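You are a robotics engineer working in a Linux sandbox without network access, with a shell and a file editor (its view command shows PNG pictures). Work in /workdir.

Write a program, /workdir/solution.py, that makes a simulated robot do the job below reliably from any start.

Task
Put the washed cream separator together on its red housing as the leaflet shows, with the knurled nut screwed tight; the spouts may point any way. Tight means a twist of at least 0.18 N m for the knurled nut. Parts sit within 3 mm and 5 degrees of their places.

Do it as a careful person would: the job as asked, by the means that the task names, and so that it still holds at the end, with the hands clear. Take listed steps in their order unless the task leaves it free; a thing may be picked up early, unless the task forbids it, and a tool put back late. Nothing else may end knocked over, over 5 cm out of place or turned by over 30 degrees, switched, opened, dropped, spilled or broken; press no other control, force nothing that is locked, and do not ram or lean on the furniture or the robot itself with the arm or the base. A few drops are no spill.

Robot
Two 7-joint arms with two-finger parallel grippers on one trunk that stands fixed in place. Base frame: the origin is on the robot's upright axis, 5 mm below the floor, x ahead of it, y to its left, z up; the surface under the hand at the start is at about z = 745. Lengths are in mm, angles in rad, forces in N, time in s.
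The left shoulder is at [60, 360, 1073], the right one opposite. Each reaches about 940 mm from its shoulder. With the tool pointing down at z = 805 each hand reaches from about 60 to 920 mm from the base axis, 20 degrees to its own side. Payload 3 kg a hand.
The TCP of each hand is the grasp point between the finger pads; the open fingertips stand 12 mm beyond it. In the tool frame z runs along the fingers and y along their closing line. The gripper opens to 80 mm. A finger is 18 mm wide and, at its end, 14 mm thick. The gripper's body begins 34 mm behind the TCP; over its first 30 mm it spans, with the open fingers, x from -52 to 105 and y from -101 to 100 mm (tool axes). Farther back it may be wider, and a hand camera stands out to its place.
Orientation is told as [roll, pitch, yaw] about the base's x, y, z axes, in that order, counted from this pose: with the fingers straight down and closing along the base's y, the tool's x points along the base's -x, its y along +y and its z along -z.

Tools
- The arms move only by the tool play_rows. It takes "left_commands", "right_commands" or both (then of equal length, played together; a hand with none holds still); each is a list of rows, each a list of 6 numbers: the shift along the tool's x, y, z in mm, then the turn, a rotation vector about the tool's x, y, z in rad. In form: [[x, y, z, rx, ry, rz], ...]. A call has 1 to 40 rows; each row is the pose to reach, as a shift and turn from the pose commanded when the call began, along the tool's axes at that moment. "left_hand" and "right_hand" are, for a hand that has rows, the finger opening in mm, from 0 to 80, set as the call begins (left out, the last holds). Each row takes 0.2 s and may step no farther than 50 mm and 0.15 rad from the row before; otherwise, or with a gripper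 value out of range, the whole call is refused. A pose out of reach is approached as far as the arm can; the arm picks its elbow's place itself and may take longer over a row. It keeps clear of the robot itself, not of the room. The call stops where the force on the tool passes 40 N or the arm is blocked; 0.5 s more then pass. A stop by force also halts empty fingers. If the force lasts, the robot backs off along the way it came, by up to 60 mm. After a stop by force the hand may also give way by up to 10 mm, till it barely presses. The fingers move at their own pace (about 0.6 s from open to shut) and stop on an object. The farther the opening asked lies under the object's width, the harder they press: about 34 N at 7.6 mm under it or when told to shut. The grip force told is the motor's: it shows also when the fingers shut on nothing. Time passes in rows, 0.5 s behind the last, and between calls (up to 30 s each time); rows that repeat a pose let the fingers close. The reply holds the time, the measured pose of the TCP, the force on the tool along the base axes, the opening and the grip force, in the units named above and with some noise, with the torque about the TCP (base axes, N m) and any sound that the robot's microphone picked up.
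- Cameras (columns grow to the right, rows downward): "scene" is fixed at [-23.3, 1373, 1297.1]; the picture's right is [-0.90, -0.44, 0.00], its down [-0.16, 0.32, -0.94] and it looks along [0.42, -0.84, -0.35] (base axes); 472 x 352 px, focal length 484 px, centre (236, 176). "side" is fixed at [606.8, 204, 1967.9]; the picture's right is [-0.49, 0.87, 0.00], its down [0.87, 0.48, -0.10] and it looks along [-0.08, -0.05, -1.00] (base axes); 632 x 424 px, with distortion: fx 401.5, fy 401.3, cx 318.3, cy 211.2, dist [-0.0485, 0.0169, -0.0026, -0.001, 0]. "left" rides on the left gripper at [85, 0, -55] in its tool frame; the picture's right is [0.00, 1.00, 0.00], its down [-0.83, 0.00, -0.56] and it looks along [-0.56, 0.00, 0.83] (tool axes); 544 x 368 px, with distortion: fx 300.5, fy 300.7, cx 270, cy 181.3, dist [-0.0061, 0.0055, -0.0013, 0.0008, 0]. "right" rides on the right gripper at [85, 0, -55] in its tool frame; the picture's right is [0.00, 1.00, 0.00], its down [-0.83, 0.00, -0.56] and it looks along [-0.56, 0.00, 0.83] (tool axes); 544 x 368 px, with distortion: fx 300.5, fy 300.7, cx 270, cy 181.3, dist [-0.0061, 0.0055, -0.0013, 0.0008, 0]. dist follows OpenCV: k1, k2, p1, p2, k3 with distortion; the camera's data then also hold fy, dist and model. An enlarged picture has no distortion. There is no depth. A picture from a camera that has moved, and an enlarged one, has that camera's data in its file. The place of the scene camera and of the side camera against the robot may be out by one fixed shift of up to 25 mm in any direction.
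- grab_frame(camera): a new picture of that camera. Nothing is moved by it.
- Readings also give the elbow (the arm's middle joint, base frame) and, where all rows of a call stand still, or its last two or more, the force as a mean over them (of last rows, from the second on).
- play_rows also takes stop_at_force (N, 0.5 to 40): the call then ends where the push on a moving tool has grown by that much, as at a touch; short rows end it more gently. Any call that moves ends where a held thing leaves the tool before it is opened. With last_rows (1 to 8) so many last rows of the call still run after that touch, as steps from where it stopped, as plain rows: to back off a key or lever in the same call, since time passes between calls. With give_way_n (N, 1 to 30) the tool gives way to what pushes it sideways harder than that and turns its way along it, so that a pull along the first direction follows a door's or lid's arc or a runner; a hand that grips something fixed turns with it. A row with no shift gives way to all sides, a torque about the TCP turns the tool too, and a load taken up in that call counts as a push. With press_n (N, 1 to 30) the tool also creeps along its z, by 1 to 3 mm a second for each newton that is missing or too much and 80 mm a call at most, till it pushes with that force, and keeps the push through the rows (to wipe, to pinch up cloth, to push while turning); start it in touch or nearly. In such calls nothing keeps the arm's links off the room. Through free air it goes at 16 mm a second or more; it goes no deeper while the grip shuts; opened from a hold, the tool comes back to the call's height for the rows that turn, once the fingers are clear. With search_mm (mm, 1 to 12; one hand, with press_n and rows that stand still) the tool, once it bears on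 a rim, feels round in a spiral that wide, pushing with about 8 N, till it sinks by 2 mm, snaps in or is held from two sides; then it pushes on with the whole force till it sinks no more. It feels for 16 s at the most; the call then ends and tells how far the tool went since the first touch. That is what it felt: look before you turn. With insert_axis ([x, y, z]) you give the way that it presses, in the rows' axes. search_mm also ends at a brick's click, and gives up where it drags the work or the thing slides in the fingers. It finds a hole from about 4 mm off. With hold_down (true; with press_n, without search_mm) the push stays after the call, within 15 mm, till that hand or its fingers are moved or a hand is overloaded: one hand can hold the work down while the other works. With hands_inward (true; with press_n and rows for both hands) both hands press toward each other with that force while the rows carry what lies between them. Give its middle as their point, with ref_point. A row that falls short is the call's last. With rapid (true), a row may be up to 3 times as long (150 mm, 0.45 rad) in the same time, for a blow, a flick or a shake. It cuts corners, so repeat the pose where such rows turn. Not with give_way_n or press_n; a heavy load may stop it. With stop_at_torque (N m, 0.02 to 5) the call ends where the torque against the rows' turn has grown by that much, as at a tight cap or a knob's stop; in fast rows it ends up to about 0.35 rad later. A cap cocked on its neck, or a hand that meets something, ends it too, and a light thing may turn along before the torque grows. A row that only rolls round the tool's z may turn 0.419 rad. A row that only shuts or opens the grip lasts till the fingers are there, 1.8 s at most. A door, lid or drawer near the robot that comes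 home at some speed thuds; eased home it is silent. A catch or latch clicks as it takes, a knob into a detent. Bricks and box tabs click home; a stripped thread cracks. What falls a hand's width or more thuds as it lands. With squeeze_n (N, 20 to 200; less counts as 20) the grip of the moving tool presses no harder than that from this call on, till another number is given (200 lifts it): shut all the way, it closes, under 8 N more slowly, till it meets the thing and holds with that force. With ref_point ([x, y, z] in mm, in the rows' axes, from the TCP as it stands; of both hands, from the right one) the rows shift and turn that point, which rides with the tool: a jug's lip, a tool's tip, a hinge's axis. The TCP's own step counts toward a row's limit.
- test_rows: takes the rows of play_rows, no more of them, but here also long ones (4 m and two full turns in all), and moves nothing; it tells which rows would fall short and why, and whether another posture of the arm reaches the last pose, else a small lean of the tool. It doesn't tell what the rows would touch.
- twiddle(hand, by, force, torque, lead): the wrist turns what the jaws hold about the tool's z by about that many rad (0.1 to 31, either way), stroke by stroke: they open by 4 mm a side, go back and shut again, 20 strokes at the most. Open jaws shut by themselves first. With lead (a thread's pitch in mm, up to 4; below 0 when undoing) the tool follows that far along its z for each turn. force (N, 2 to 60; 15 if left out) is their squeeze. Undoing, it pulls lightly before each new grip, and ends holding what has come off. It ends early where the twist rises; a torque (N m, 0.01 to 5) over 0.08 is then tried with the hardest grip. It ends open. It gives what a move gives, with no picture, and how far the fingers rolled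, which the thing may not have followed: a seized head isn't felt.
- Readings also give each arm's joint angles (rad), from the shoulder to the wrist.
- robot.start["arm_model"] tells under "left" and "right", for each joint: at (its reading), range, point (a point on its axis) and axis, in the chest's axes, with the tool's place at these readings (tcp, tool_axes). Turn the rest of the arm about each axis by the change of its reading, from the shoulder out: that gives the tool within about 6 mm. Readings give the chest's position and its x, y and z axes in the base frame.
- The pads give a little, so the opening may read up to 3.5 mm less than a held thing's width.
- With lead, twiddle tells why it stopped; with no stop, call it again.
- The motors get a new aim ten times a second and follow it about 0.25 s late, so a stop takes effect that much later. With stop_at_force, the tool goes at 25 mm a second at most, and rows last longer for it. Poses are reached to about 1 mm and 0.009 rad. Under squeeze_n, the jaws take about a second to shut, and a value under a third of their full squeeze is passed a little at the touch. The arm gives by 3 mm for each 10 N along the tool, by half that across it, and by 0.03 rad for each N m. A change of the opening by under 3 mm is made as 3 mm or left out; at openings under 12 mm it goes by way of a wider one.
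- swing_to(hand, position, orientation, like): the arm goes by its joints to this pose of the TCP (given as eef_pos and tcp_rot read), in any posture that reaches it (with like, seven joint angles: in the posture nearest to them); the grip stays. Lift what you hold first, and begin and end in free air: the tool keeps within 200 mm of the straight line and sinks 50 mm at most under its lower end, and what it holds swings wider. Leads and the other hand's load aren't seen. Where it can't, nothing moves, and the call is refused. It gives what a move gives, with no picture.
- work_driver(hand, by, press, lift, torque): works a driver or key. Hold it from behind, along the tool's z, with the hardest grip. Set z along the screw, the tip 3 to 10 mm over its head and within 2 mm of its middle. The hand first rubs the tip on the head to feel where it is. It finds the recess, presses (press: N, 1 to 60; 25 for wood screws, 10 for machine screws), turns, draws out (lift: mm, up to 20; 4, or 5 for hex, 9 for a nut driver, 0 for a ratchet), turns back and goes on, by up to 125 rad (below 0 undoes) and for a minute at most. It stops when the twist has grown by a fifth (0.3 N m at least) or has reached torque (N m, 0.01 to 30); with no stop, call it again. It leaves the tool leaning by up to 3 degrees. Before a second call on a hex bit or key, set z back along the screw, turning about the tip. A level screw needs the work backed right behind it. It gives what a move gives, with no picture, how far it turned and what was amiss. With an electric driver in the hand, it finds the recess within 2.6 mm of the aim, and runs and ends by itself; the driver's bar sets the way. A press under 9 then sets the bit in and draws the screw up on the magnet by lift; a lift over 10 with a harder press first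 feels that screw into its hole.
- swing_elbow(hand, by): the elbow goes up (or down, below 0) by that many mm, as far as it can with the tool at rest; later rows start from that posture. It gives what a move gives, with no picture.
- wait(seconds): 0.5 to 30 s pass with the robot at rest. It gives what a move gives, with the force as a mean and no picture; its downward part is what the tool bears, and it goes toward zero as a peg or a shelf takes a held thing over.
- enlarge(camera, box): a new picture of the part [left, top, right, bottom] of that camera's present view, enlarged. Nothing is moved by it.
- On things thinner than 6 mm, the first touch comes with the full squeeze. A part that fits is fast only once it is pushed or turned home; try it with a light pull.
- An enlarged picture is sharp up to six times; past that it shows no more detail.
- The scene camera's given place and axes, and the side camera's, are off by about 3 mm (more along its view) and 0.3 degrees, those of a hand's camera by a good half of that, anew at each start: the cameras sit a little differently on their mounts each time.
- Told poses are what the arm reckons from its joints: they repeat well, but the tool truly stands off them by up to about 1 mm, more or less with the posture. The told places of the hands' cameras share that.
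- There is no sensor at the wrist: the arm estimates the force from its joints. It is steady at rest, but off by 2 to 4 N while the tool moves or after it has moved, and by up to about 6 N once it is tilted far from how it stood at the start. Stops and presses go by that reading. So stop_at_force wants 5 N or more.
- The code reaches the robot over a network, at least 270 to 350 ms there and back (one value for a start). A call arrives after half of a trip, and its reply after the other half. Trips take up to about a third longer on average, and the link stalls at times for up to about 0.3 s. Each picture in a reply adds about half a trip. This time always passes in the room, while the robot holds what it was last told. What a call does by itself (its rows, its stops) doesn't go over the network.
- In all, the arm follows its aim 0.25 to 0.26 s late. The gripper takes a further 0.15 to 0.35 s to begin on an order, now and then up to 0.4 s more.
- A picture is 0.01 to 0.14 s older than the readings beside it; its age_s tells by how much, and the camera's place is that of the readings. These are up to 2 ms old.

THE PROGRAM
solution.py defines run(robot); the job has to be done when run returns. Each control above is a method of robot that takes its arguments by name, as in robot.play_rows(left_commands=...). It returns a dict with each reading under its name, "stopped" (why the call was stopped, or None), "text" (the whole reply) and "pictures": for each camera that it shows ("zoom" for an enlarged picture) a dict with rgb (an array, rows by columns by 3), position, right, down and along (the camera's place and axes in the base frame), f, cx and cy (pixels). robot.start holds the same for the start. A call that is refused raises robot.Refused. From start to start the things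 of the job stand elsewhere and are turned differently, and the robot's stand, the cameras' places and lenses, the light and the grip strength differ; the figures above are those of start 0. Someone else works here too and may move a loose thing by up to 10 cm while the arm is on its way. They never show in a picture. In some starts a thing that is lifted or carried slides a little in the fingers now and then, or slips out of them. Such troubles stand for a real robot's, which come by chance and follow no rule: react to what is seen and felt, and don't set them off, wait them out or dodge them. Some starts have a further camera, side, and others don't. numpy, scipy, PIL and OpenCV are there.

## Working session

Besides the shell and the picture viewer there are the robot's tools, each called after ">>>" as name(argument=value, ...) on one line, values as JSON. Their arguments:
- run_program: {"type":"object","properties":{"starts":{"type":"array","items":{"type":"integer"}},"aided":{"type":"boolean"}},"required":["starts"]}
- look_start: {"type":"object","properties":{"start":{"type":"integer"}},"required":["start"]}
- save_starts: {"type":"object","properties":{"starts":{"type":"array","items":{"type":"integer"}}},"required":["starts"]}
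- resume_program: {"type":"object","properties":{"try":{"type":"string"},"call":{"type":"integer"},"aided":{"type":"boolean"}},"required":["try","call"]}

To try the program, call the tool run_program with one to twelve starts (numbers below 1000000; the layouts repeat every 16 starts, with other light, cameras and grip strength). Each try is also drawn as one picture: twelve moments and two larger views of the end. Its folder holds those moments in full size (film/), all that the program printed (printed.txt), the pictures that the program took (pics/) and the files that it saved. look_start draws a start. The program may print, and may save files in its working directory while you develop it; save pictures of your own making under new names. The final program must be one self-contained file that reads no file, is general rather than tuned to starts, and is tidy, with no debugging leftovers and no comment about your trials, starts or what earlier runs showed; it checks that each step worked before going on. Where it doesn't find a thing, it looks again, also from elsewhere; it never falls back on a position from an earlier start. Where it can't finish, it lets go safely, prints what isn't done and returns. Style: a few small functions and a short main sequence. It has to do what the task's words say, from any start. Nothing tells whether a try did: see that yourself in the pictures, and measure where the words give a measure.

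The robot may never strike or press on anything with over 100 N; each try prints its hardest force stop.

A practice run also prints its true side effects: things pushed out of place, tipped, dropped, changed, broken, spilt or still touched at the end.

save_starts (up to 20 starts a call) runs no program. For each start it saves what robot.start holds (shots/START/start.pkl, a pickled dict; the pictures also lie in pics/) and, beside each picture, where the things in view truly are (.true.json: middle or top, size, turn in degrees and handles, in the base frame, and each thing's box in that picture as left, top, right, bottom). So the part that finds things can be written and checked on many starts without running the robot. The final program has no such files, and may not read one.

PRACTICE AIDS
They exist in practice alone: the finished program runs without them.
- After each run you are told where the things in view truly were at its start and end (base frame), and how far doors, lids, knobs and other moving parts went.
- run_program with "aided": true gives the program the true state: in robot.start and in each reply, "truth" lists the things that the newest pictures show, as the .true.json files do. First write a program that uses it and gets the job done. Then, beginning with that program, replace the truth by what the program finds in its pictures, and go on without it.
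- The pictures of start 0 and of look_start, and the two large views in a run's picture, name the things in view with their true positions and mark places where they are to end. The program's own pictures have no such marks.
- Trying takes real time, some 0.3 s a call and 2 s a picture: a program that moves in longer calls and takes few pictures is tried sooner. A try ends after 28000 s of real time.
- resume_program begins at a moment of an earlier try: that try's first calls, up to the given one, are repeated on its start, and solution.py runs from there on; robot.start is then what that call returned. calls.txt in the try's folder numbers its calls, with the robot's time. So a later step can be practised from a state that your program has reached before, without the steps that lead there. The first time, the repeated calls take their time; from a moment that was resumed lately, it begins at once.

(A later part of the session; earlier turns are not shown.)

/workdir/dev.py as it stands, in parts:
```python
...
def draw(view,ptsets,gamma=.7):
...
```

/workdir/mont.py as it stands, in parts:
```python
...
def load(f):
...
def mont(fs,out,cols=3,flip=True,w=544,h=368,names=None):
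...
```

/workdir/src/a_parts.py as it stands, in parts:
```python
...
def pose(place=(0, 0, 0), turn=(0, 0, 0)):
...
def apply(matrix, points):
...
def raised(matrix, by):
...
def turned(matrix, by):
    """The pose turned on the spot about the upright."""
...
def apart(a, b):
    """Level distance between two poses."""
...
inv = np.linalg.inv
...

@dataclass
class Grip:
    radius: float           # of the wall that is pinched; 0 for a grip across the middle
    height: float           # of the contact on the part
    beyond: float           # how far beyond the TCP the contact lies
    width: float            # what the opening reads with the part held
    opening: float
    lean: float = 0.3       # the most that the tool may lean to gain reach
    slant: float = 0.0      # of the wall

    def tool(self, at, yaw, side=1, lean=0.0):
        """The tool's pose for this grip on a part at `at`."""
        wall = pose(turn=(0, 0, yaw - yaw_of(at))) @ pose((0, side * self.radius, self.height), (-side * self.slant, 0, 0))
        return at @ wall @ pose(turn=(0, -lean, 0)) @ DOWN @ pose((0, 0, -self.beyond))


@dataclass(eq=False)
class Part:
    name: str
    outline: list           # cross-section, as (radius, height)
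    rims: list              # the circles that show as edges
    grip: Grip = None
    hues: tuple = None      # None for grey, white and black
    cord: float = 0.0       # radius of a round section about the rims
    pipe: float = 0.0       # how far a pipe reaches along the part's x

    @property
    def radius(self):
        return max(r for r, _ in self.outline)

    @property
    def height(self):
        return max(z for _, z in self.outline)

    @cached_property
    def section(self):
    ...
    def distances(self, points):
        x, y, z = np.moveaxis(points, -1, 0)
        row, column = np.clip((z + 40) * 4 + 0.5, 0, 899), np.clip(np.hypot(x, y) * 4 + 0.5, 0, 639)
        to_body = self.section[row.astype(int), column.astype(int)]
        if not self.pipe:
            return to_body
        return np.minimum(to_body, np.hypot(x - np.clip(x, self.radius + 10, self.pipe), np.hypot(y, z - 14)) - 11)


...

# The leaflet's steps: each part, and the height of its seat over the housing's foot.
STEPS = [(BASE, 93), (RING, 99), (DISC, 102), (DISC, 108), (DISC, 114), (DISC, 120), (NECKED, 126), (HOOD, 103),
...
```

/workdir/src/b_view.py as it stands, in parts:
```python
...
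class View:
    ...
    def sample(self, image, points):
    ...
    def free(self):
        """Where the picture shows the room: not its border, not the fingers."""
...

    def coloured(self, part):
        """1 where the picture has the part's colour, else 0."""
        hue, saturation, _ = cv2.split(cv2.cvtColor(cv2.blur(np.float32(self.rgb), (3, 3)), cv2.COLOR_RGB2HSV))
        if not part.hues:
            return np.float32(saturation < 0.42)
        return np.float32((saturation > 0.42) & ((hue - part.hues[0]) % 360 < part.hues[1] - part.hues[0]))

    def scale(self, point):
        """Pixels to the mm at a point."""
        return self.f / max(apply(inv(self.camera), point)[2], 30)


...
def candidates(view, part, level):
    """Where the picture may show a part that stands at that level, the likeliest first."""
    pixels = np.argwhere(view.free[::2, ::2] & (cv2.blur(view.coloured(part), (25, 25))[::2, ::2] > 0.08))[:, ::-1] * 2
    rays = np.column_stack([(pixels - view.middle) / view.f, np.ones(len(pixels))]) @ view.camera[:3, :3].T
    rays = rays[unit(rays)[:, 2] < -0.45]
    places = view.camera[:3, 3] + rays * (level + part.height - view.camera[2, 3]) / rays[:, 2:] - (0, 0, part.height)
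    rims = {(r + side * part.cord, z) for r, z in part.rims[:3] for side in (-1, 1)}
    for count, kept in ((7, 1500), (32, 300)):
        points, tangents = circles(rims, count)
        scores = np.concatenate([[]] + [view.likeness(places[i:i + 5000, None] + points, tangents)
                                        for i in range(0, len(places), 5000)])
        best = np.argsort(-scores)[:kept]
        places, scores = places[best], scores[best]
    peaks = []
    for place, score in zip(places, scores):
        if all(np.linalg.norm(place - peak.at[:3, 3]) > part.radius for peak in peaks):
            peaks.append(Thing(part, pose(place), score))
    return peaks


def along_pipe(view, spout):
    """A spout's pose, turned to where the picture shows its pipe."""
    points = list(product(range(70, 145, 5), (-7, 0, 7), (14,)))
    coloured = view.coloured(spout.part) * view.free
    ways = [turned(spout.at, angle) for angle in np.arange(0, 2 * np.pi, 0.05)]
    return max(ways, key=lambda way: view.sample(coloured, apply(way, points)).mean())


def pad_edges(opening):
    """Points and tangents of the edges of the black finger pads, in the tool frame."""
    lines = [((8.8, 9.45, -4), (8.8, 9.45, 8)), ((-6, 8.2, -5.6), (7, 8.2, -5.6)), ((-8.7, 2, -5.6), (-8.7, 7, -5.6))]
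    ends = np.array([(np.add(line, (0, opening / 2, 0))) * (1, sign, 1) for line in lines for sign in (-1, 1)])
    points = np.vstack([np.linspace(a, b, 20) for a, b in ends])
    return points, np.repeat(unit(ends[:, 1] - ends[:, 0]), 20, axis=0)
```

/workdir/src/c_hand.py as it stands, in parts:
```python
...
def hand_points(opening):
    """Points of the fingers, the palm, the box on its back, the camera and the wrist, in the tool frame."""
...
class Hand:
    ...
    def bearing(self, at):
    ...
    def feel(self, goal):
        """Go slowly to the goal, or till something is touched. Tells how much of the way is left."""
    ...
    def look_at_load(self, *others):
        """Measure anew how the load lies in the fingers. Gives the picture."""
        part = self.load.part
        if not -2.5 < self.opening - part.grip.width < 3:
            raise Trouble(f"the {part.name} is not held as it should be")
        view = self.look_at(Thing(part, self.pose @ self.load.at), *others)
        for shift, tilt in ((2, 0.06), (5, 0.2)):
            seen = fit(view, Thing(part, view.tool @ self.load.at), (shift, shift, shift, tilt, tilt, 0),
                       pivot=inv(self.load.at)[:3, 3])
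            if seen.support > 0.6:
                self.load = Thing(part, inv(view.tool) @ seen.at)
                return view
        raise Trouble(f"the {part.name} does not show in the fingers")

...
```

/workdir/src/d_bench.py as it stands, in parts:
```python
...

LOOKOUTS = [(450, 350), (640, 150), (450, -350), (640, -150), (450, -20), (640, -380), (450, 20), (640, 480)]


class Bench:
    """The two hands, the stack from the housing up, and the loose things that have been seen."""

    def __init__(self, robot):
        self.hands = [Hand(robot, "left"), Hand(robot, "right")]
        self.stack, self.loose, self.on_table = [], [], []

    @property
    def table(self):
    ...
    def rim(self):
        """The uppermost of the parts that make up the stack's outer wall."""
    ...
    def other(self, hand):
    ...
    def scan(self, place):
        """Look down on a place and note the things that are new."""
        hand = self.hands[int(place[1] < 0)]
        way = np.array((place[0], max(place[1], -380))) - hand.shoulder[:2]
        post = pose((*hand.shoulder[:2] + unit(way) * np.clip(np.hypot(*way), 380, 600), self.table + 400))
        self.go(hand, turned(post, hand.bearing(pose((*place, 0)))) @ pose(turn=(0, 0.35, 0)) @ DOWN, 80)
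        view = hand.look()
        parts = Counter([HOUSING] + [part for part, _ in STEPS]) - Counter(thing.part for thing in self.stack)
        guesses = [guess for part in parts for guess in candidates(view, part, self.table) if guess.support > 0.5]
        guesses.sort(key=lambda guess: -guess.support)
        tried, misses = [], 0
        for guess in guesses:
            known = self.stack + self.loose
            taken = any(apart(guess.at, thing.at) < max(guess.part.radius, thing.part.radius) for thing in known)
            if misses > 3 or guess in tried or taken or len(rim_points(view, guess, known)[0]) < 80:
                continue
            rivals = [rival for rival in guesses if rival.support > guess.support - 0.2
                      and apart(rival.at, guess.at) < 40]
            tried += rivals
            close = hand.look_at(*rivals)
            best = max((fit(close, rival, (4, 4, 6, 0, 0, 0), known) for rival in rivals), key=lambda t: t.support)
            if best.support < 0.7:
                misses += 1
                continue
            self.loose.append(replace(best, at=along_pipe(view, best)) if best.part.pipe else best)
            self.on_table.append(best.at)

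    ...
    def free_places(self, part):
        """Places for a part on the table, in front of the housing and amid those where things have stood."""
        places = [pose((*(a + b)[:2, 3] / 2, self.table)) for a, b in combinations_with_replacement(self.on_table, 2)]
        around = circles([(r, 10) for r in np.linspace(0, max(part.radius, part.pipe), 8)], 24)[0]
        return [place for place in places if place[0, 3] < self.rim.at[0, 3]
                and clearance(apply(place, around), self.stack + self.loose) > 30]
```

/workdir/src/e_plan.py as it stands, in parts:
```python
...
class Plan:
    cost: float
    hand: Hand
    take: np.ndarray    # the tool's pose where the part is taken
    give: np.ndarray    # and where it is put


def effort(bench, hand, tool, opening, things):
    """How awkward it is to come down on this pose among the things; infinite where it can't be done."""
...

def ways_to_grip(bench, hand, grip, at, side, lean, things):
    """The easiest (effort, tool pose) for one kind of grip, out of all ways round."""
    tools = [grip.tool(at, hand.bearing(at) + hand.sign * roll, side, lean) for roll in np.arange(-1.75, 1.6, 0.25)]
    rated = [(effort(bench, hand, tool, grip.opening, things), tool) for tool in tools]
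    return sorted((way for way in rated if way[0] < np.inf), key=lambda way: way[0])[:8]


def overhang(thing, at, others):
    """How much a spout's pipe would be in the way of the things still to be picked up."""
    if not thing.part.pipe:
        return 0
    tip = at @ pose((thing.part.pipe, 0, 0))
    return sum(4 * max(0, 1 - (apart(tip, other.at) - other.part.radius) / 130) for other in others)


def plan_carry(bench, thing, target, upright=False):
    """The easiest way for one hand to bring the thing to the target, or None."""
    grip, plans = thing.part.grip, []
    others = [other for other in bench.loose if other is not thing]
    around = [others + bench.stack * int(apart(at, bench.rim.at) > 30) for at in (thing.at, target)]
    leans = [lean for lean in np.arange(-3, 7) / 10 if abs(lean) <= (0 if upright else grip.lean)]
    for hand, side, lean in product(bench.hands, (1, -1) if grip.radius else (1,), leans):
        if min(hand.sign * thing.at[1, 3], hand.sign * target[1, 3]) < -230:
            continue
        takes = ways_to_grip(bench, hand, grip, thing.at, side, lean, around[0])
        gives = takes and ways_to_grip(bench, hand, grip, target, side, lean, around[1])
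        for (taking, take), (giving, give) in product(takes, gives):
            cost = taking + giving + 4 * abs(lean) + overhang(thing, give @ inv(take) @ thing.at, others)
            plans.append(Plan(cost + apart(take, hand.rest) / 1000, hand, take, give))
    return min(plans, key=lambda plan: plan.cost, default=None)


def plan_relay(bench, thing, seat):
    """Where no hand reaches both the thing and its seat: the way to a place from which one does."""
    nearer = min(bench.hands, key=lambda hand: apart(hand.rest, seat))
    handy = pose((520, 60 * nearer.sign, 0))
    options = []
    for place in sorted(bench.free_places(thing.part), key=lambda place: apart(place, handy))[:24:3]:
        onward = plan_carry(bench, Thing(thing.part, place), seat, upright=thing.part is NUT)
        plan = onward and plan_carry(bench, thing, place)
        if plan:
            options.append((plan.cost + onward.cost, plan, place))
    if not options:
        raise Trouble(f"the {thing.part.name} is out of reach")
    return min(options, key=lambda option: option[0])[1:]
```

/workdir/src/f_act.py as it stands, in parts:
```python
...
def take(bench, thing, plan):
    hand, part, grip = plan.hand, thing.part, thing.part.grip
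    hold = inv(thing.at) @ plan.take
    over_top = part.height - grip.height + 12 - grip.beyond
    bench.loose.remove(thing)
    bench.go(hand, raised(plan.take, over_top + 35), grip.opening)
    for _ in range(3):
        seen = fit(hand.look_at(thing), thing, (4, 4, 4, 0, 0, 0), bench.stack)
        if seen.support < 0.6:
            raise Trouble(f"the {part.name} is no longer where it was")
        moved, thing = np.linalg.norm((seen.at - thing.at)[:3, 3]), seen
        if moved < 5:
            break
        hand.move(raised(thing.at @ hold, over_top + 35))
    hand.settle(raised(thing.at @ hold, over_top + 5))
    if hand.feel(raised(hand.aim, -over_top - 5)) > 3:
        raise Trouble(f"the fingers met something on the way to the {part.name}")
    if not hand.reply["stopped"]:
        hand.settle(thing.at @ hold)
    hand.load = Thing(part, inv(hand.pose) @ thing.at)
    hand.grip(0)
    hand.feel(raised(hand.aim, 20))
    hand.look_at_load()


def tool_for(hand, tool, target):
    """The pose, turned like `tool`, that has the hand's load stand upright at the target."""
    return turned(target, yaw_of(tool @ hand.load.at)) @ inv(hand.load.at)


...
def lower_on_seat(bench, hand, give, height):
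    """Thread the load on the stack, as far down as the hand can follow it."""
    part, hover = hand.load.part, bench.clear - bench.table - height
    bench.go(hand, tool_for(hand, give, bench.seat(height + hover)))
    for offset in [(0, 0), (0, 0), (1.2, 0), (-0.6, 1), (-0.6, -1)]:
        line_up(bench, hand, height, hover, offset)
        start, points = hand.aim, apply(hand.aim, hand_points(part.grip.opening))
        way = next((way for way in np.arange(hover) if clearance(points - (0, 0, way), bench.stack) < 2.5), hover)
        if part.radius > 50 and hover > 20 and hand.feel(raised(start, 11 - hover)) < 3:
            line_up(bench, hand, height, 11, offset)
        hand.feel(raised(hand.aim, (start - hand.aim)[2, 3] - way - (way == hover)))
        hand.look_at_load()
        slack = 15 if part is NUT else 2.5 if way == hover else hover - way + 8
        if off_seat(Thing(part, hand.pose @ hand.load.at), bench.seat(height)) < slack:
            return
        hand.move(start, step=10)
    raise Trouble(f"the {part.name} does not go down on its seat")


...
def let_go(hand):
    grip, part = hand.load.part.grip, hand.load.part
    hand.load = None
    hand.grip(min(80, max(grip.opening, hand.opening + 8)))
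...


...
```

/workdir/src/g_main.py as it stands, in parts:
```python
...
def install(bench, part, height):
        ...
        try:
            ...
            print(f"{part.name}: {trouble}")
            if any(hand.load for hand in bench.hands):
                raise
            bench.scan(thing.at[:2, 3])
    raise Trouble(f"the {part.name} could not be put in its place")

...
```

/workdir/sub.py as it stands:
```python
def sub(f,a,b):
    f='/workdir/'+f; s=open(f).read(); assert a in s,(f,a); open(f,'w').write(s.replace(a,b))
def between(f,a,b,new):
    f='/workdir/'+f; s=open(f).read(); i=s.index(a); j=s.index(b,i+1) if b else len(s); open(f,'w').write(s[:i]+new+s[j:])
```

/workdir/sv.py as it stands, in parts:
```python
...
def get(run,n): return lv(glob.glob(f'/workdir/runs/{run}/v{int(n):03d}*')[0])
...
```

```bash
cd /workdir; cut -c1-150 runs/017_start0/log.txt
```

```text
    6 calib [ 1.  -2.4  1.3]
   12 calib [-0.5 -0.3  1.6]
   16   v1 scan<search float chamber [440.5 361.7 744.1] tilt 0.0 d [ 1.8  0.1 -0.9] q 1.00 op 80.1
   16   v1 scan<search rubber ring [443.7 362.5 743.2] tilt 0.0 d [ 0.5 -0.3 -1.8] q 0.67 op 80.1
   16   v2 scan<search skim milk spout [642.8  -1.5 743.3] tilt 0.0 d [ 1.2 -2.3 -1.7] q 1.00 op 80.1
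   16   v2 scan<search float chamber [642.5  -1.3 737.7] tilt 0.0 d [ 4.3 -6.7 -7.3] q 0.60 op 80.1
   16   v3 scan<search rubber ring [713.3 274.1 755.5] tilt 0.0 d [-5.5  1.8 10.5] q 0.97 op 80.1
   16   v4 scan<search necked disc [373.  -9. 743.] tilt 0.0 d [ 1.2 -1.6 -2. ] q 1.00 op 80.1
   16   v4 scan<search cone disc [372.8 -13.8 732.5] tilt 0.0 d [  1.5   4.7 -12.5] q 0.44 op 80.1
   16   v5 scan<search housing [551.4 189.2 744.1] tilt 0.0 d [ 1.7 -0.7 -0.9] q 0.97 op 80.1
   16   v6 scan<search bowl base [354.1 212.4 741.2] tilt 0.0 d [ 0.7  0.3 -3.8] q 0.93 op 80.1
   16   v6 scan<search rubber ring [344.3 213.6 740.8] tilt 0.0 d [-2.6  5.8 -4.2] q 0.32 op 80.1
   16   v7 scan<search cone disc [416.1  91.6 741.6] tilt 0.0 d [ 1.5 -1.7 -3.4] q 0.95 op 80.1
   16   v7 scan<search necked disc [416.1  91.9 728. ] tilt 0.0 d [  2.4  -6.3 -17. ] q 0.63 op 80.1
   16   v8 scan<search knurled nut [545.3  47.5 738.7] tilt 0.0 d [ 1.4 -4.8 -6.3] q 0.94 op 80.1
   16   v9 scan<search float [454.9 516.  743.7] tilt 0.0 d [ 2.3  0.6 -1.3] q 0.91 op 80.1
   16   v10 scan<search bowl hood [347.4 667.9 741. ] tilt 0.0 d [ 1.1  4.6 -4. ] q 0.98 op 80.1
   16 SCAN (450, 350) 10 cpu 7
   32   v11 scan<search cream spout [ 541.9 -183.7  743.8] tilt 0.0 d [ 0.2 -0.2 -1.2] q 0.97 op 80.1
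   32   v11 scan<search float chamber [ 541.9 -183.7  745.9] tilt 0.0 d [0.3 1.5 0.9] q 0.60 op 80.1
   32   v11 scan<search rubber ring [ 547.5 -196.9  739.3] tilt 0.0 d [ 6.1 -4.9 -5.7] q 0.38 op 80.1
   32   v12 scan<search cone disc [ 363.2 -119.1  741.2] tilt 0.0 d [-1.6 -1.2 -3.8] q 0.97 op 80.1
   32   v13 scan<search cone disc [ 363.4 -118.9  741.5] tilt 0.0 d [-1.5 -1.  -3.5] q 0.97 op 80.1
   32   v13 scan<search necked disc [ 363.2 -118.9  727.4] tilt 0.0 d [ -8.6 -12.6 -17.6] q 0.74 op 80.1
   32   v13 scan<search bowl hood [387.6 -86.2 741.7] tilt 0.0 d [ 4.   4.3 -3.3] q 0.24 op 80.1
   32   v14 scan<search cone disc [814.9  -7.5 738.6] tilt 0.0 d [-1.2 -3.  -6.4] q 0.26 op 80.1
   32   v14 scan<search float [807.7  -5.1 722.3] tilt 0.0 d [ -1.7  -1.3 -22.7] q 0.32 op 80.1
   32 SCAN (640, 150) 13 cpu 12
   48   v15 scan<search cone disc [ 359.  -215.1  742.3] tilt 0.0 d [-0.6  0.1 -2.7] q 0.90 op 80.1
   48   v15 scan<search necked disc [ 359.1 -215.1  741.9] tilt 0.0 d [ 1.3  1.7 -3.1] q 0.61 op 80.1
   48   v15 scan<search bowl hood [ 364.7 -234.5  745.6] tilt 0.0 d [ 2.3 -6.5  0.6] q 0.21 op 80.1
   48   v16 scan<search cone disc [ 546.5 -367.2  743.4] tilt 0.0 d [ 0.6  0.8 -1.6] q 0.90 op 80.1
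   48   v16 scan<search necked disc [ 546.2 -367.2  744.1] tilt 0.0 d [ 1.8  0.3 -0.9] q 0.53 op 80.1
   48   v16 scan<search bowl hood [ 529.  -368.   748.1] tilt 0.0 d [-2.3 -1.4  3.1] q 0.32 op 80.1
   48   v17 scan<search rubber ring [ 813.6 -284.7  749.2] tilt 0.0 d [3.4 1.  4.2] q 0.40 op 80.1
   48   v17 scan<search cone disc [ 801.7 -285.8  742. ] tilt 0.0 d [ 4.1  1.9 -3. ] q 0.31 op 80.1
   48   v18 scan<search cone disc [ 799.  -288.1  747. ] tilt 0.0 d [ 1.4 -0.4  2. ] q 0.25 op 80.1
   48   v18 scan<search bowl hood [ 776.8 -290.9  747.6] tilt 0.0 d [13.5 -0.7  2.6] q 0.26 op 80.1
   48   v19 scan<search cone disc [ 846.9 -145.7  751.9] tilt 0.0 d [-5.1  0.5  6.9] q 0.27 op 80.1
   48 SCAN (450, -350) 15 cpu 21
   63   v20 scan<search rubber ring [ 793.2 -300.5  738.7] tilt 0.0 d [ 2.6  3.7 -6.3] q 0.52 op 80.1
   63   v20 scan<search bowl hood [ 764.5 -292.7  747.7] tilt 0.0 d [-0.1 -1.1  2.7] q 0.28 op 80.1
   63   v20 scan<search cone disc [ 784.1 -300.2  747.6] tilt 0.0 d [-0.9  3.2  2.6] q 0.29 op 80.1
   63   v20 scan<search bowl base [ 783.6 -294.7  750. ] tilt 0.0 d [-2.4  2.2  5. ] q 0.39 op 80.1
   63   v20 scan<search necked disc [ 780.6 -298.8  755.3] tilt 0.0 d [ 6.6 -1.4 10.3] q 0.32 op 80.1
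   63   v21 scan<search bowl hood [ 853.3 -330.8  748.1] tilt 0.0 d [-1.  10.2  3.1] q 0.25 op 80.1
   63   v22 scan<search cone disc [967.6 -80.8 748.4] tilt 0.0 d [-3.  -1.   3.4] q 0.25 op 80.1
   63   v23 scan<search cone disc [ 933.  -417.1  746.5] tilt 0.0 d [-1.1  2.7  1.5] q 0.26 op 80.1
   63   v23 scan<search necked disc [ 926.1 -412.6  741. ] tilt 0.0 d [ 3.2 -0.2 -4. ] q 0.27 op 80.1
   63 SCAN (640, -150) 15 cpu 28
   76   v24 scan<search necked disc [ 934.4 -189.3  740.9] tilt 0.0 d [ 4.5 -0.3 -4.1] q 0.42 op 80.1
   76 SCAN (450, -20) 15 cpu 30
   84   v25 scan<search bowl hood [ 767.  -288.2  743.1] tilt 0.0 d [ 2.3  2.7 -1.9] q 0.32 op 80.1
   84   v25 scan<search rubber ring [ 788.  -282.8  739. ] tilt 0.0 d [-2.3 -4.  -6. ] q 0.46 op 80.1
   84   v25 scan<search cone disc [ 780.9 -284.   745.9] tilt 0.0 d [0.6 1.1 0.9] q 0.31 op 80.1
   84   v25 scan<search necked disc [ 782.7 -292.7  752.3] tilt 0.0 d [ 8.6 -4.7  7.3] q 0.35 op 80.1
   84   v25 scan<search bowl base [ 799.3 -285.3  732.3] tilt 0.0 d [ 10.9   4.2 -12.7] q 0.49 op 80.1
   84   v26 scan<search cone disc [ 926.9 -334.5  749.8] tilt 0.0 d [-0.6  1.1  4.8] q 0.32 op 80.1
   84   v26 scan<search necked disc [ 918.8 -335.9  746.5] tilt 0.0 d [-2.2  1.   1.5] q 0.33 op 80.1
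   84   v27 scan<search rubber ring [ 997.9 -277.7  741. ] tilt 0.0 d [ 5.8  0.7 -4. ] q 0.30 op 80.1
   84   v28 scan<search bowl hood [ 855.6 -302.6  740.8] tilt 0.0 d [ 3.1  2.1 -4.2] q 0.22 op 80.1
   84 SCAN (640, -380) 15 cpu 37
  102   v29 scan<search cone disc [834.9 -87.2 746.9] tilt 0.0 d [-1.7 -1.5  1.9] q 0.23 op 80.1
  102 SCAN (450, 20) 15 cpu 39
  110   v30 scan<search milk tank [715.  555.6 743.9] tilt 0.0 d [ 1.4  0.7 -1.1] q 0.91 op 80.1
  110 SCAN (640, 480) 16 cpu 41
  117   v31 follow_rim<measure_stack housing [551.8 188.9 744.4] tilt 0.0 d [ 0.3 -0.3  0.2] q 0.97 op 80.1
  117 PLAN bowl base [354.1 212.4] ('left', 'cost 0.29', 'rolls 0.00 0.00', 'lean 0.00')
  122   v32 take<bring bowl base [355. 213. 745.] tilt 0.0 d [0.9 0.6 3.8] q 0.88 op 40.0
  127   feel left 0.1 [ 0.  -0.   0.1]  [ 0.7 -1.   0.7]
  132   feel left 0.4 [ 0.2  0.3 -0.1]  [ 1.5 -1.1 -3.1]
  132   v33 look_at_load<take bowl base [355.4 213.5 764.2] tilt 0.2 d [ 0.1 -0.  -0.3] q 0.92 op 20.1
  137   v34 look_at_load<line_up bowl base [552.2 189.2 882.2] tilt 0.6 d [-0.  -0.   0.1] q 0.91 op 20.1
  137   v34 follow_rim<line_up housing [551.8 188.9 744.4] tilt 0.0 d [ 0.  -0.1  0. ] q 0.99 op 20.1
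  142   feel left 1.4 [ 0.5 -0.   1.3]  [ 0.9 -1.6  1.9]
  142   v35 look_at_load<lower_on_seat bowl base [552.2 188.8 837.6] tilt 0.1 d [-0.2 -0.2  0.1] q 0.94 op 20.1
  147   v36 check_seat<bring bowl base [551.9 188.7 837.5] tilt 0.4 d [ 0.2 -0.2  0.2] q 0.98 op 40.0
  147 SEAT bowl base True cpu 42
  147 PLAN rubber ring [713.3 274.1] ('left', 'cost 0.35', 'rolls -0.05 -0.06', 'lean 0.00')
  152   v37 take<bring rubber ring [713.7 273.7 756.5] tilt 0.0 d [ 0.4 -0.4  0.9] q 1.00 op 16.0
  158   feel left 1.4 [ 0.5 -0.3  1.3]  [-1.1 -0.4  2.9]
  167   feel left 0.4 [ 0.2 -0.4 -0. ]  [-0.3 -0.7 -1.1]
  167 PRINT rubber ring: the rubber ring is not held as it should be
  167 PRINT Stopped: the rubber ring is not held as it should be. Not done: rubber ring, cone disc, cone disc, cone disc, cone disc, necked disc, bowl
```

```bash
cd /workdir && grep -A8 "^7 table" runs/007_start0/log.txt | cut -c1-150; python - <<'EOF'
from sv import *
ims=[draw(get(r,n)[0],[],.45) for r,n in (('007_start0',9),('017_start0',37),('017_start0',33))]
mont(ims,'pics/m1.png',3)
EOF
```

```text
7 table rubber ring [713.48 273.75 756.54] ax [0. 0.] d [ 0.48 -1.25 -0.46] q 1.00 t 69.1
   down [713.9 304.9 769.1] F [-1.8  0.3  4.2] M [-0.1   0.    0.02] op 19.6 0.1 None t 76.9 []
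   err [ 0.72 -0.25  1.96]
   grip [714.1 303.6 769. ] F [-1.2 -3.   9.7] M [-0.22  0.17  0.12] op 5.4 34.1 None t 84.3 []
   lift [712.6 305.1 792.7] F [ 0.3  0.  -0.7] M [ 0.    0.14 -0.14] op 5.4 33.9 None t 85.8 []
8 held rubber ring [712.34 274.88 781.48] ax [0.78 2.37] d [0.56 0.85 1.31] q 0.97 t 85.8
   truth [([712.0, 275.0, 784.0], 2, [780.0, 787.0], [68.0, 68.0, 4.0], -90.0)]
9 hover rubber ring [551.86 189.57 934.74] ax [0.19 0.2 ] d [ 0.38  0.12 -0.3 ] q 1.00 t 92.5
   hover [551.6 219.1 948.1] F [-0.7 -1.8 -1.8] M [0.23 0.01 0.11] op 4.9 34.1 None t 98.2 []
```

View /workdir/pics/m1.png

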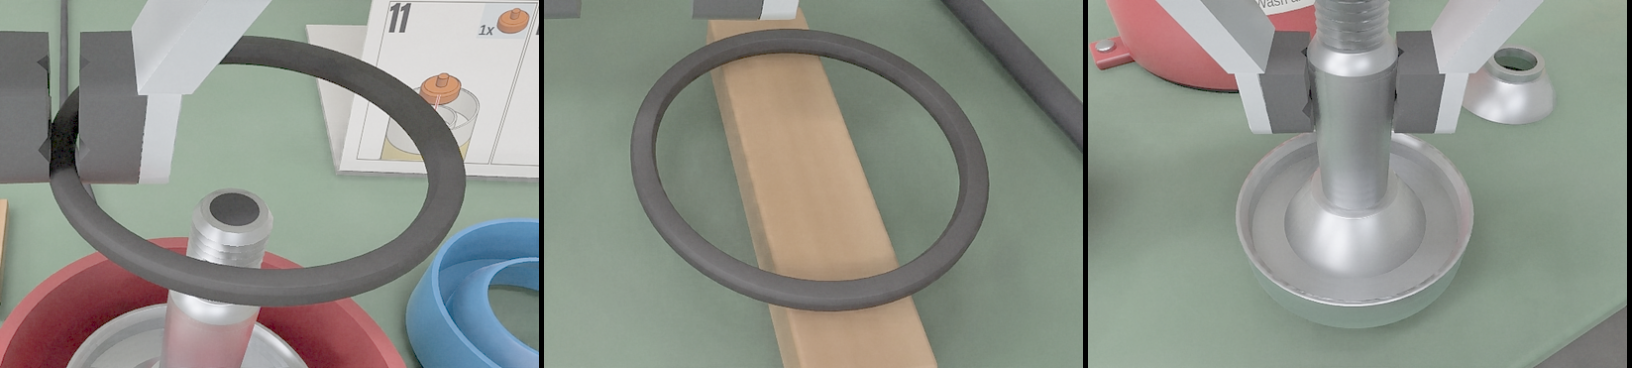

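```bash
cd /workdir && python - <<'EOF'
from sub import *
between('src/a_parts.py','@dataclass(eq=False)\nclass Part','    @property\n    def radius','''@dataclass
class Bar:
    """A spout's pipe, or the rest under the ring: a block along the part's x."""
    low: tuple
    high: tuple
    hues: tuple

    def distances(self, points):
        outside = np.maximum(self.low - points, points - self.high)
        return np.linalg.norm(np.maximum(outside, 0), axis=-1) + np.minimum(outside.max(-1), 0)


@dataclass(eq=False)
class Part:
    name: str
    outline: list           # cross-section, as (radius, height)
    rims: list              # the circles that show as edges
    grips: list             # the best first
    hues: tuple = None      # None for grey, white and black
    bar: Bar = None
    cord: float = 0.0       # radius of a round section about the rims

''')
between('src/a_parts.py','        if not self.pipe:','# The leaflet','''        return np.minimum(to_body, self.bar.distances(points)) if self.bar else to_body


RED, ORANGE, WOOD, YELLOW, BLUE = (-20, 18), (10, 37), (10, 55), (32, 70), (190, 240)
HOUSING = Part("housing",
               [(0, 0), (80, 0), (80, 30), (60, 85), (60, 115), (55, 115), (55, 85), (16, 85), (16, 93), (5, 93),
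                (5, 107), (3, 111), (0, 111)],
               [(60, 115), (55, 115), (16, 93), (3, 111)], [], RED)
BASE = Part("bowl base",
            [(0, 0), (37.8, 0), (37.8, 15.5), (35, 15.5), (35, 6), (24, 6), (13, 21), (10, 21), (10, 66), (8, 68),
             (8, 84), (6.3, 86), (0, 86)],
            [(37.8, 14.8), (24.2, 6), (4.6, 86), (37.8, 0)], [Grip(0, 55, 3, 19.6, 40)])
RING = Part("rubber ring", [(29, 2.4), (31.5, 0), (34, 2.4), (31.5, 4.8)], [(31.4, 2.4)],
            [Grip(31.4, 2.4, 6.5, 5.2, 14, lean=0.6, slant=0.25), Grip(31.4, 2.4, 8.5, 5.2, 14)],
            bar=Bar((-45, -11, -12), (45, 11, 0), WOOD), cord=2.4)
DISC = Part("cone disc",
            [(26, 0), (27.7, 0.5), (16.1, 15.2), (14.6, 15.2), (14.6, 19), (10.8, 19), (10.8, 13.5), (15, 13.5)],
            [(10.8, 19), (14.6, 19), (27.7, 0.5)], [Grip(0, 17.5, 10.5, 28, 46, lean=0.2)])
NECKED = Part("necked disc", [(26, 0), (27.7, 0.5), (14.5, 16.5), (14.5, 33), (10.8, 33), (10.8, 14), (15, 14)],
              [(10.8, 33), (14.5, 33), (27.7, 0.5)], [Grip(0, 26, 5, 28.7, 46)])
HOOD = Part("bowl hood",
            [(31, 0), (34, 0), (34, 26), (19, 46), (19, 62), (8.7, 62), (8.7, 58), (16, 58), (16, 45), (31, 25)],
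            [(8.7, 62), (19, 62), (19, 46), (34, 26), (34, 0)], [Grip(0, 54, 6, 37.4, 56)])
NUT = Part("knurled nut", [(8.2, 0), (16, 0), (16, 12), (8.2, 12)],
           [(8.2, 12), (16, 12), (16.2, 0)], [Grip(0, 8, 6, 31.5, 46)], YELLOW)
SKIM = Part("skim milk spout",
            [(42, 0), (54, 0), (54, 7), (58, 7), (58, 37), (55, 37), (55, 10), (42, 10), (42, 21), (33.7, 33),
             (31.3, 33), (39, 21)],
            [(58, 37), (55, 37), (31.3, 33), (58, 7)], [Grip(56.5, 34, 8.5, 3.4, 12)],
            BLUE, Bar((60, -10, 4), (146, 10, 28), BLUE))
CREAM = Part("cream spout",
             [(35, 0), (54, 0), (54, 7), (58, 7), (58, 45), (55, 45), (55, 10), (35, 10), (25.5, 24), (23, 24),
              (32, 10)],
             [(58, 45), (55, 45), (23, 24), (58, 7)], [Grip(56.5, 37, 4, 3.4, 14)],
             YELLOW, Bar((60, -10, 4), (146, 10, 28), YELLOW))
CHAMBER = Part("float chamber",
               [(5, 7), (51, 7), (51, 0), (54, 0), (54, 4), (58, 4), (58, 43), (55, 43), (55, 10), (32, 10), (32, 29),
                (29, 29), (29, 10), (5, 10)],
               [(58, 43), (55, 43), (32, 29), (29, 29)], [Grip(56.5, 35, 4, 3.2, 14)])
FLOAT = Part("float", [(0, 0), (24, 0), (26, 3), (26, 14), (22, 17), (7, 17), (7, 29), (0, 29)],
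             [(26, 14), (7, 29), (26, 3)], [Grip(0, 24, 7, 13, 26)], ORANGE)
TANK = Part("milk tank",
            [(4.5, 6), (51, 6), (51, 0), (54, 0), (54, 7), (58, 7), (92.3, 38), (110.3, 115), (115.2, 115),
             (115.2, 118), (107.2, 118), (89.5, 38.5), (55.5, 9), (4.5, 9)],
            [(115.2, 118), (107.2, 118), (4.5, 9), (89.5, 38.5), (92.3, 38)],
            [Grip(104.3, 98, 3, 3.6, 36, lean=0.1, slant=0.235)])

''')
between('src/b_view.py','    def coloured(self','    def scale(','''    def tint(self, hues):
        """The picture's saturation where its hue lies between these two, else 0."""
        hue, saturation, _ = cv2.split(cv2.cvtColor(cv2.blur(np.float32(self.rgb), (3, 3)), cv2.COLOR_RGB2HSV))
        return saturation * ((hue - hues[0]) % 360 < hues[1] - hues[0]) * self.free

''')
sub('src/b_view.py','''    pixels = np.argwhere(view.free[::2, ::2] & (cv2.blur(view.coloured(part), (25, 25))[::2, ::2] > 0.08))[:, ::-1] * 2
''','''    coloured = view.tint(part.hues) > 0.42 if part.hues else view.tint((0, 360)) < 0.42
    pixels = np.argwhere((view.free & (cv2.blur(np.float32(coloured), (25, 25)) > 0.08))[::2, ::2])[:, ::-1] * 2
''')
between('src/b_view.py','def along_pipe(','def pad_edges(','''def along_bar(view, thing):
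    """The thing's pose, turned to where the picture shows its bar."""
    bar = thing.part.bar
    points = list(product(np.arange(bar.low[0], bar.high[0], 4), (-8, 0, 8), [(bar.low[2] + bar.high[2]) / 2]))
    tint = view.tint(bar.hues)
    ways = [turned(thing.at, angle) for angle in np.arange(0, 2 * np.pi, 0.05)]
    return max(ways, key=lambda way: view.sample(tint, apply(way, points)).mean())


''')
sub('src/d_bench.py','''            if best.support < 0.7:
                misses += 1
                continue
            self.loose.append(replace(best, at=along_pipe(view, best)) if best.part.pipe else best)
''','''            if best.support < 0.75 or overlaps(best, known):
                misses += 1
                continue
            self.loose.append(replace(best, at=along_bar(view, best)) if best.part.bar else best)
''')
sub('src/d_bench.py','''            taken = any(apart(guess.at, thing.at) < max(guess.part.radius, thing.part.radius) for thing in known)
            if misses > 3 or guess in tried or taken or''','''            if misses > 3 or guess in tried or overlaps(guess, known) or''')
between('src/d_bench.py','LOOKOUTS =','class Bench','''LOOKOUTS = [(400, 380), (640, 250), (400, -330), (640, -220), (420, -20), (640, -450), (420, 20), (600, 560)]


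def overlaps(thing, others):
    return any(apart(thing.at, other.at) < max(thing.part.radius, other.part.radius) for other in others)


''')
sub('src/d_bench.py','380, 600), self.table + 400','330, 600), self.table + 400')
sub('src/d_bench.py','turn=(0, 0.35, 0)','turn=(0, 0.25, 0)')
sub('src/d_bench.py','max(part.radius, part.pipe)','part.bar.high[0] if part.bar else part.radius')
sub('src/c_hand.py','part.grip.width','part.grips[0].width')
sub('src/e_plan.py','''    hand: Hand
''','''    hand: Hand
    grip: Grip
''')
between('src/e_plan.py','def ways_to_grip(','def plan_relay(','''def ways_to_grip(bench, hand, grip, at, side, lean, things):
    """The possible (effort, tool pose) for one kind of grip, all ways round."""
    tools = [grip.tool(at, hand.bearing(at) + hand.sign * roll, side, lean) for roll in np.arange(-1.75, 1.6, 0.25)]
    rated = [(effort(bench, hand, tool, grip.opening, things), tool) for tool in tools]
    return [way for way in rated if way[0] < np.inf]


def bar_cost(thing, grip, take, give, others):
    """The fingers should miss a thing's bar, and a pipe should not end up over things still to be taken."""
    bar = thing.part.bar
    if not bar:
        return 0
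    room = bar.distances(apply(inv(thing.at) @ take, hand_points(grip.opening))).min()
    tip = give @ inv(take) @ thing.at @ pose(bar.high)
    over = [max(0, 1 - (apart(tip, other.at) - other.part.radius) / 130) for other in others]
    return max(0, 4 - room) + 4 * sum(over) * (thing.part is not RING)


def plan_carry(bench, thing, target, upright=False):
    """The easiest way for one hand to bring the thing to the target, or None."""
    grip, plans = thing.part.grips[0 if thing.at[2, 3] > bench.table + 6 else -1], []
    others = [other for other in bench.loose if other is not thing]
    around = [others + bench.stack * int(apart(at, bench.rim.at) > 30) for at in (thing.at, target)]
    leans = [lean for lean in np.arange(-3, 7) / 10 if abs(lean) <= (0 if upright else grip.lean)]
    for hand, side, lean in product(bench.hands, (1, -1) if grip.radius else (1,), leans):
        if min(hand.sign * thing.at[1, 3], hand.sign * target[1, 3]) < -230:
            continue
        takes = ways_to_grip(bench, hand, grip, thing.at, side, lean, around[0])
        gives = takes and ways_to_grip(bench, hand, grip, target, side, lean, around[1])
        for (taking, take), (giving, give) in product(takes, gives):
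            cost = taking + giving + 4 * abs(lean) + bar_cost(thing, grip, take, give, others)
            plans.append(Plan(cost + apart(take, hand.rest) / 1000, hand, grip, take, give))
    return min(plans, key=lambda plan: plan.cost, default=None)


''')
sub('src/a_parts.py',"    grips: list             # the best first","    grips: list             # the last one is for where it lies right on the table")
sub('src/f_act.py',"plan.hand, thing.part, thing.part.grip","plan.hand, thing.part, plan.grip")
sub('src/f_act.py',"hand_points(part.grip.opening)","hand_points(part.grips[0].opening)")
sub('src/f_act.py',"hand.load.part.grip, hand.load.part","hand.load.part.grips[0], hand.load.part")
sub('src/f_act.py','''    hand.feel(raised(hand.aim, 20))
    hand.look_at_load()
''','''    hand.feel(raised(hand.aim, 20))
    try:
        hand.look_at_load()
    except Trouble:
        hand.feel(raised(hand.aim, -18))
        let_go(hand)
        raise
''')
sub('src/g_main.py','''            if any(hand.load for hand in bench.hands):
                raise
            bench.scan(thing.at[:2, 3])''','''            place = thing.at[:2, 3]
            for hand in bench.hands:
                if hand.load:
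                    hand.grip(0)
                    if hand.opening > 1.5 or part is NUT:
                        raise
                    hand.load, place = None, hand.pose[:2, 3]
            bench.scan(place - (100, 0))''')
EOF
sh mk.sh hooks.py
```

```text
(no output)
```

>>> run_program(starts=[0,6,1])

```text
start 0: the program ran to its end; ended at 353 s after 211 calls; force stops 0; side effects: none; picture: runs/018_start0/film.png
truly, at the start (base frame, mm): bowl base middle [355.0, 213.0, 788.0], turned -92.0 degrees; rubber ring middle [713.0, 275.0, 759.0], turned -90.0 degrees; cone disc middle [417.0, 93.0, 754.0], turned 5.0 degrees; cone disc middle [545.0, -368.0, 754.0], turned 120.0 degrees; cone disc middle [365.0, -117.0, 754.0], turned -76.0 degrees; cone disc middle [359.0, -216.0, 754.0], turned -20.0 degrees; necked disc middle [374.0, -8.0, 761.0], turned 154.0 degrees; bowl hood middle [348.0, 665.0, 776.0], turned 97.0 degrees; skim milk spout middle [646.0, -44.0, 763.0], turned -87.0 degrees; cream spout middle [540.0, -139.0, 767.0], turned 94.0 degrees; float chamber middle [441.0, 362.0, 766.0], turned -64.0 degrees; float middle [455.0, 516.0, 759.0], turned 28.0 degrees; milk tank middle [715.0, 556.0, 804.0], turned 108.0 degrees; knurled nut middle [544.0, 51.0, 751.0], turned -90.0 degrees; leaflet middle [856.0, -161.0, 877.0], turned -96.0 degrees; ring rest middle [713.0, 275.0, 751.0], turned 0.0 degrees
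truly, at the end (base frame, mm): bowl base middle [552.0, 190.0, 881.0], turned -85.0 degrees; rubber ring middle [553.0, 190.0, 846.0], turned -103.0 degrees; cone disc middle [553.0, 190.0, 856.0], turned -67.0 degrees; cone disc middle [552.0, 190.0, 874.0], turned 170.0 degrees; cone disc middle [553.0, 190.0, 868.0], turned -67.0 degrees; cone disc middle [553.0, 190.0, 862.0], turned 3.0 degrees; necked disc middle [374.0, -8.0, 761.0], turned 154.0 degrees; bowl hood middle [348.0, 665.0, 776.0], turned 97.0 degrees; skim milk spout middle [646.0, -44.0, 763.0], turned -87.0 degrees; cream spout middle [540.0, -139.0, 767.0], turned 94.0 degrees; float chamber middle [441.0, 362.0, 766.0], turned -64.0 degrees; float middle [455.0, 516.0, 759.0], turned 28.0 degrees; milk tank middle [715.0, 556.0, 804.0], turned 108.0 degrees; knurled nut middle [544.0, 51.0, 751.0], turned -90.0 degrees; ring rest middle [713.0, 275.0, 751.0], turned 0.0 degrees
cone disc: stopped in row 6 (left hand): the held thing left the tool; the commanded pose is now the measured one
cone disc: the fingers met something on the way to the cone disc
cone disc: the fingers met something on the way to the cone disc
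Stopped: the cone disc could not be put in its place. Not done: cone disc, cone disc, cone disc, cone disc, necked disc, bowl hood, knurled nut, skim milk spout, cream spout, float chamber, float, milk tank

start 6: the program ran to its end; ended at 222 s after 132 calls; force stops 0; side effects: sep bowl is still touched; picture: runs/018_start6/film.png
truly, at the start (base frame, mm): bowl base middle [575.0, 12.0, 790.0], turned 81.0 degrees; rubber ring middle [868.0, 59.0, 762.0], turned -67.0 degrees; cone disc middle [617.0, -95.0, 757.0], turned 137.0 degrees; cone disc middle [552.0, -232.0, 757.0], turned -81.0 degrees; cone disc middle [596.0, -350.0, 757.0], turned -102.0 degrees; cone disc middle [707.0, -525.0, 757.0], turned -76.0 degrees; necked disc middle [639.0, -210.0, 764.0], turned -94.0 degrees; bowl hood middle [632.0, 374.0, 779.0], turned 103.0 degrees; skim milk spout middle [848.0, -266.0, 766.0], turned -92.0 degrees; cream spout middle [732.0, -359.0, 770.0], turned 91.0 degrees; float chamber middle [575.0, 161.0, 769.0], turned -98.0 degrees; float middle [694.0, 196.0, 762.0], turned 168.0 degrees; milk tank middle [882.0, 389.0, 806.0], turned -74.0 degrees; knurled nut middle [746.0, -206.0, 753.0], turned -97.0 degrees; ring rest middle [868.0, 59.0, 753.0], turned 23.0 degrees
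truly, at the end (base frame, mm): bowl base middle [748.0, -14.0, 929.0], turned 86.0 degrees; rubber ring middle [868.0, 59.0, 762.0], turned -67.0 degrees; cone disc middle [617.0, -95.0, 757.0], turned 137.0 degrees; cone disc middle [552.0, -232.0, 757.0], turned -81.0 degrees; cone disc middle [596.0, -350.0, 757.0], turned -102.0 degrees; cone disc middle [707.0, -525.0, 757.0], turned -76.0 degrees; necked disc middle [639.0, -210.0, 764.0], turned -94.0 degrees; bowl hood middle [632.0, 374.0, 779.0], turned 103.0 degrees; skim milk spout middle [848.0, -266.0, 766.0], turned -92.0 degrees; cream spout middle [732.0, -359.0, 770.0], turned 91.0 degrees; float chamber middle [575.0, 161.0, 769.0], turned -98.0 degrees; float middle [694.0, 196.0, 762.0], turned 168.0 degrees; milk tank middle [882.0, 389.0, 806.0], turned -74.0 degrees; knurled nut middle [746.0, -206.0, 753.0], turned -97.0 degrees; ring rest middle [868.0, 59.0, 753.0], turned 23.0 degrees; leaflet middle [1118.0, -210.0, 880.0], turned -83.0 degrees
bowl base: the bowl base is no longer where it was
bowl base: the bowl base does not go down on its seat
Stopped: the bowl base does not go down on its seat. Not done: bowl base, rubber ring, cone disc, cone disc, cone disc, cone disc, necked disc, bowl hood, knurled nut, skim milk spout, cream spout, float chamber, float, milk tank

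start 1: the program ran to its end; ended at 187 s after 110 calls; force stops 1, the hardest at 40 N; side effects: sep disc is still touched; picture: runs/018_start1/film.png
truly, at the start (base frame, mm): bowl base middle [305.0, 0.0, 786.0], turned -92.0 degrees; rubber ring middle [689.0, 98.0, 757.0], turned -109.0 degrees; cone disc middle [400.0, -112.0, 753.0], turned 55.0 degrees; cone disc middle [288.0, -156.0, 753.0], turned -45.0 degrees; cone disc middle [335.0, -322.0, 753.0], turned -84.0 degrees; cone disc middle [342.0, -448.0, 753.0], turned -12.0 degrees; necked disc middle [574.0, -74.0, 760.0], turned 95.0 degrees; bowl hood middle [292.0, 378.0, 775.0], turned 102.0 degrees; skim milk spout middle [539.0, -226.0, 762.0], turned -92.0 degrees; cream spout middle [512.0, -446.0, 766.0], turned 149.0 degrees; float chamber middle [292.0, 175.0, 765.0], turned 29.0 degrees; float middle [301.0, 478.0, 758.0], turned -28.0 degrees; milk tank middle [501.0, 400.0, 802.0], turned -95.0 degrees; knurled nut middle [363.0, -221.0, 749.0], turned -106.0 degrees; leaflet middle [769.0, -288.0, 876.0], turned -94.0 degrees; ring rest middle [689.0, 98.0, 749.0], turned -19.0 degrees
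truly, at the end (base frame, mm): bowl base middle [469.0, 16.0, 879.0], turned -91.0 degrees; rubber ring middle [469.0, 16.0, 844.0], turned -129.0 degrees; cone disc middle [400.0, -112.0, 753.0], turned 55.0 degrees; cone disc middle [288.0, -156.0, 753.0], turned -49.0 degrees; cone disc middle [335.0, -322.0, 753.0], turned -84.0 degrees; cone disc middle [342.0, -448.0, 753.0], turned -12.0 degrees; necked disc middle [574.0, -74.0, 760.0], turned 95.0 degrees; bowl hood middle [292.0, 378.0, 775.0], turned 102.0 degrees; skim milk spout middle [539.0, -226.0, 762.0], turned -92.0 degrees; cream spout middle [512.0, -446.0, 766.0], turned 149.0 degrees; float chamber middle [292.0, 175.0, 765.0], turned 29.0 degrees; float middle [301.0, 478.0, 758.0], turned -28.0 degrees; milk tank middle [501.0, 400.0, 802.0], turned -95.0 degrees; knurled nut middle [363.0, -221.0, 749.0], turned -106.0 degrees
cone disc: stopped in row 1 (left hand): the force on the tool passed its limit at 40 N (the readings are from after the stop); the commanded pose is now the measured one
Stopped: stopped in row 1 (left hand): the force on the tool passed its limit at 40 N (the readings are from after the stop); the commanded pose is now the measured one. Not done: cone disc, cone disc, cone disc, cone disc, necked disc, bowl hood, knurled nut, skim milk spout, cream spout, float chamber, float, milk tank
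```

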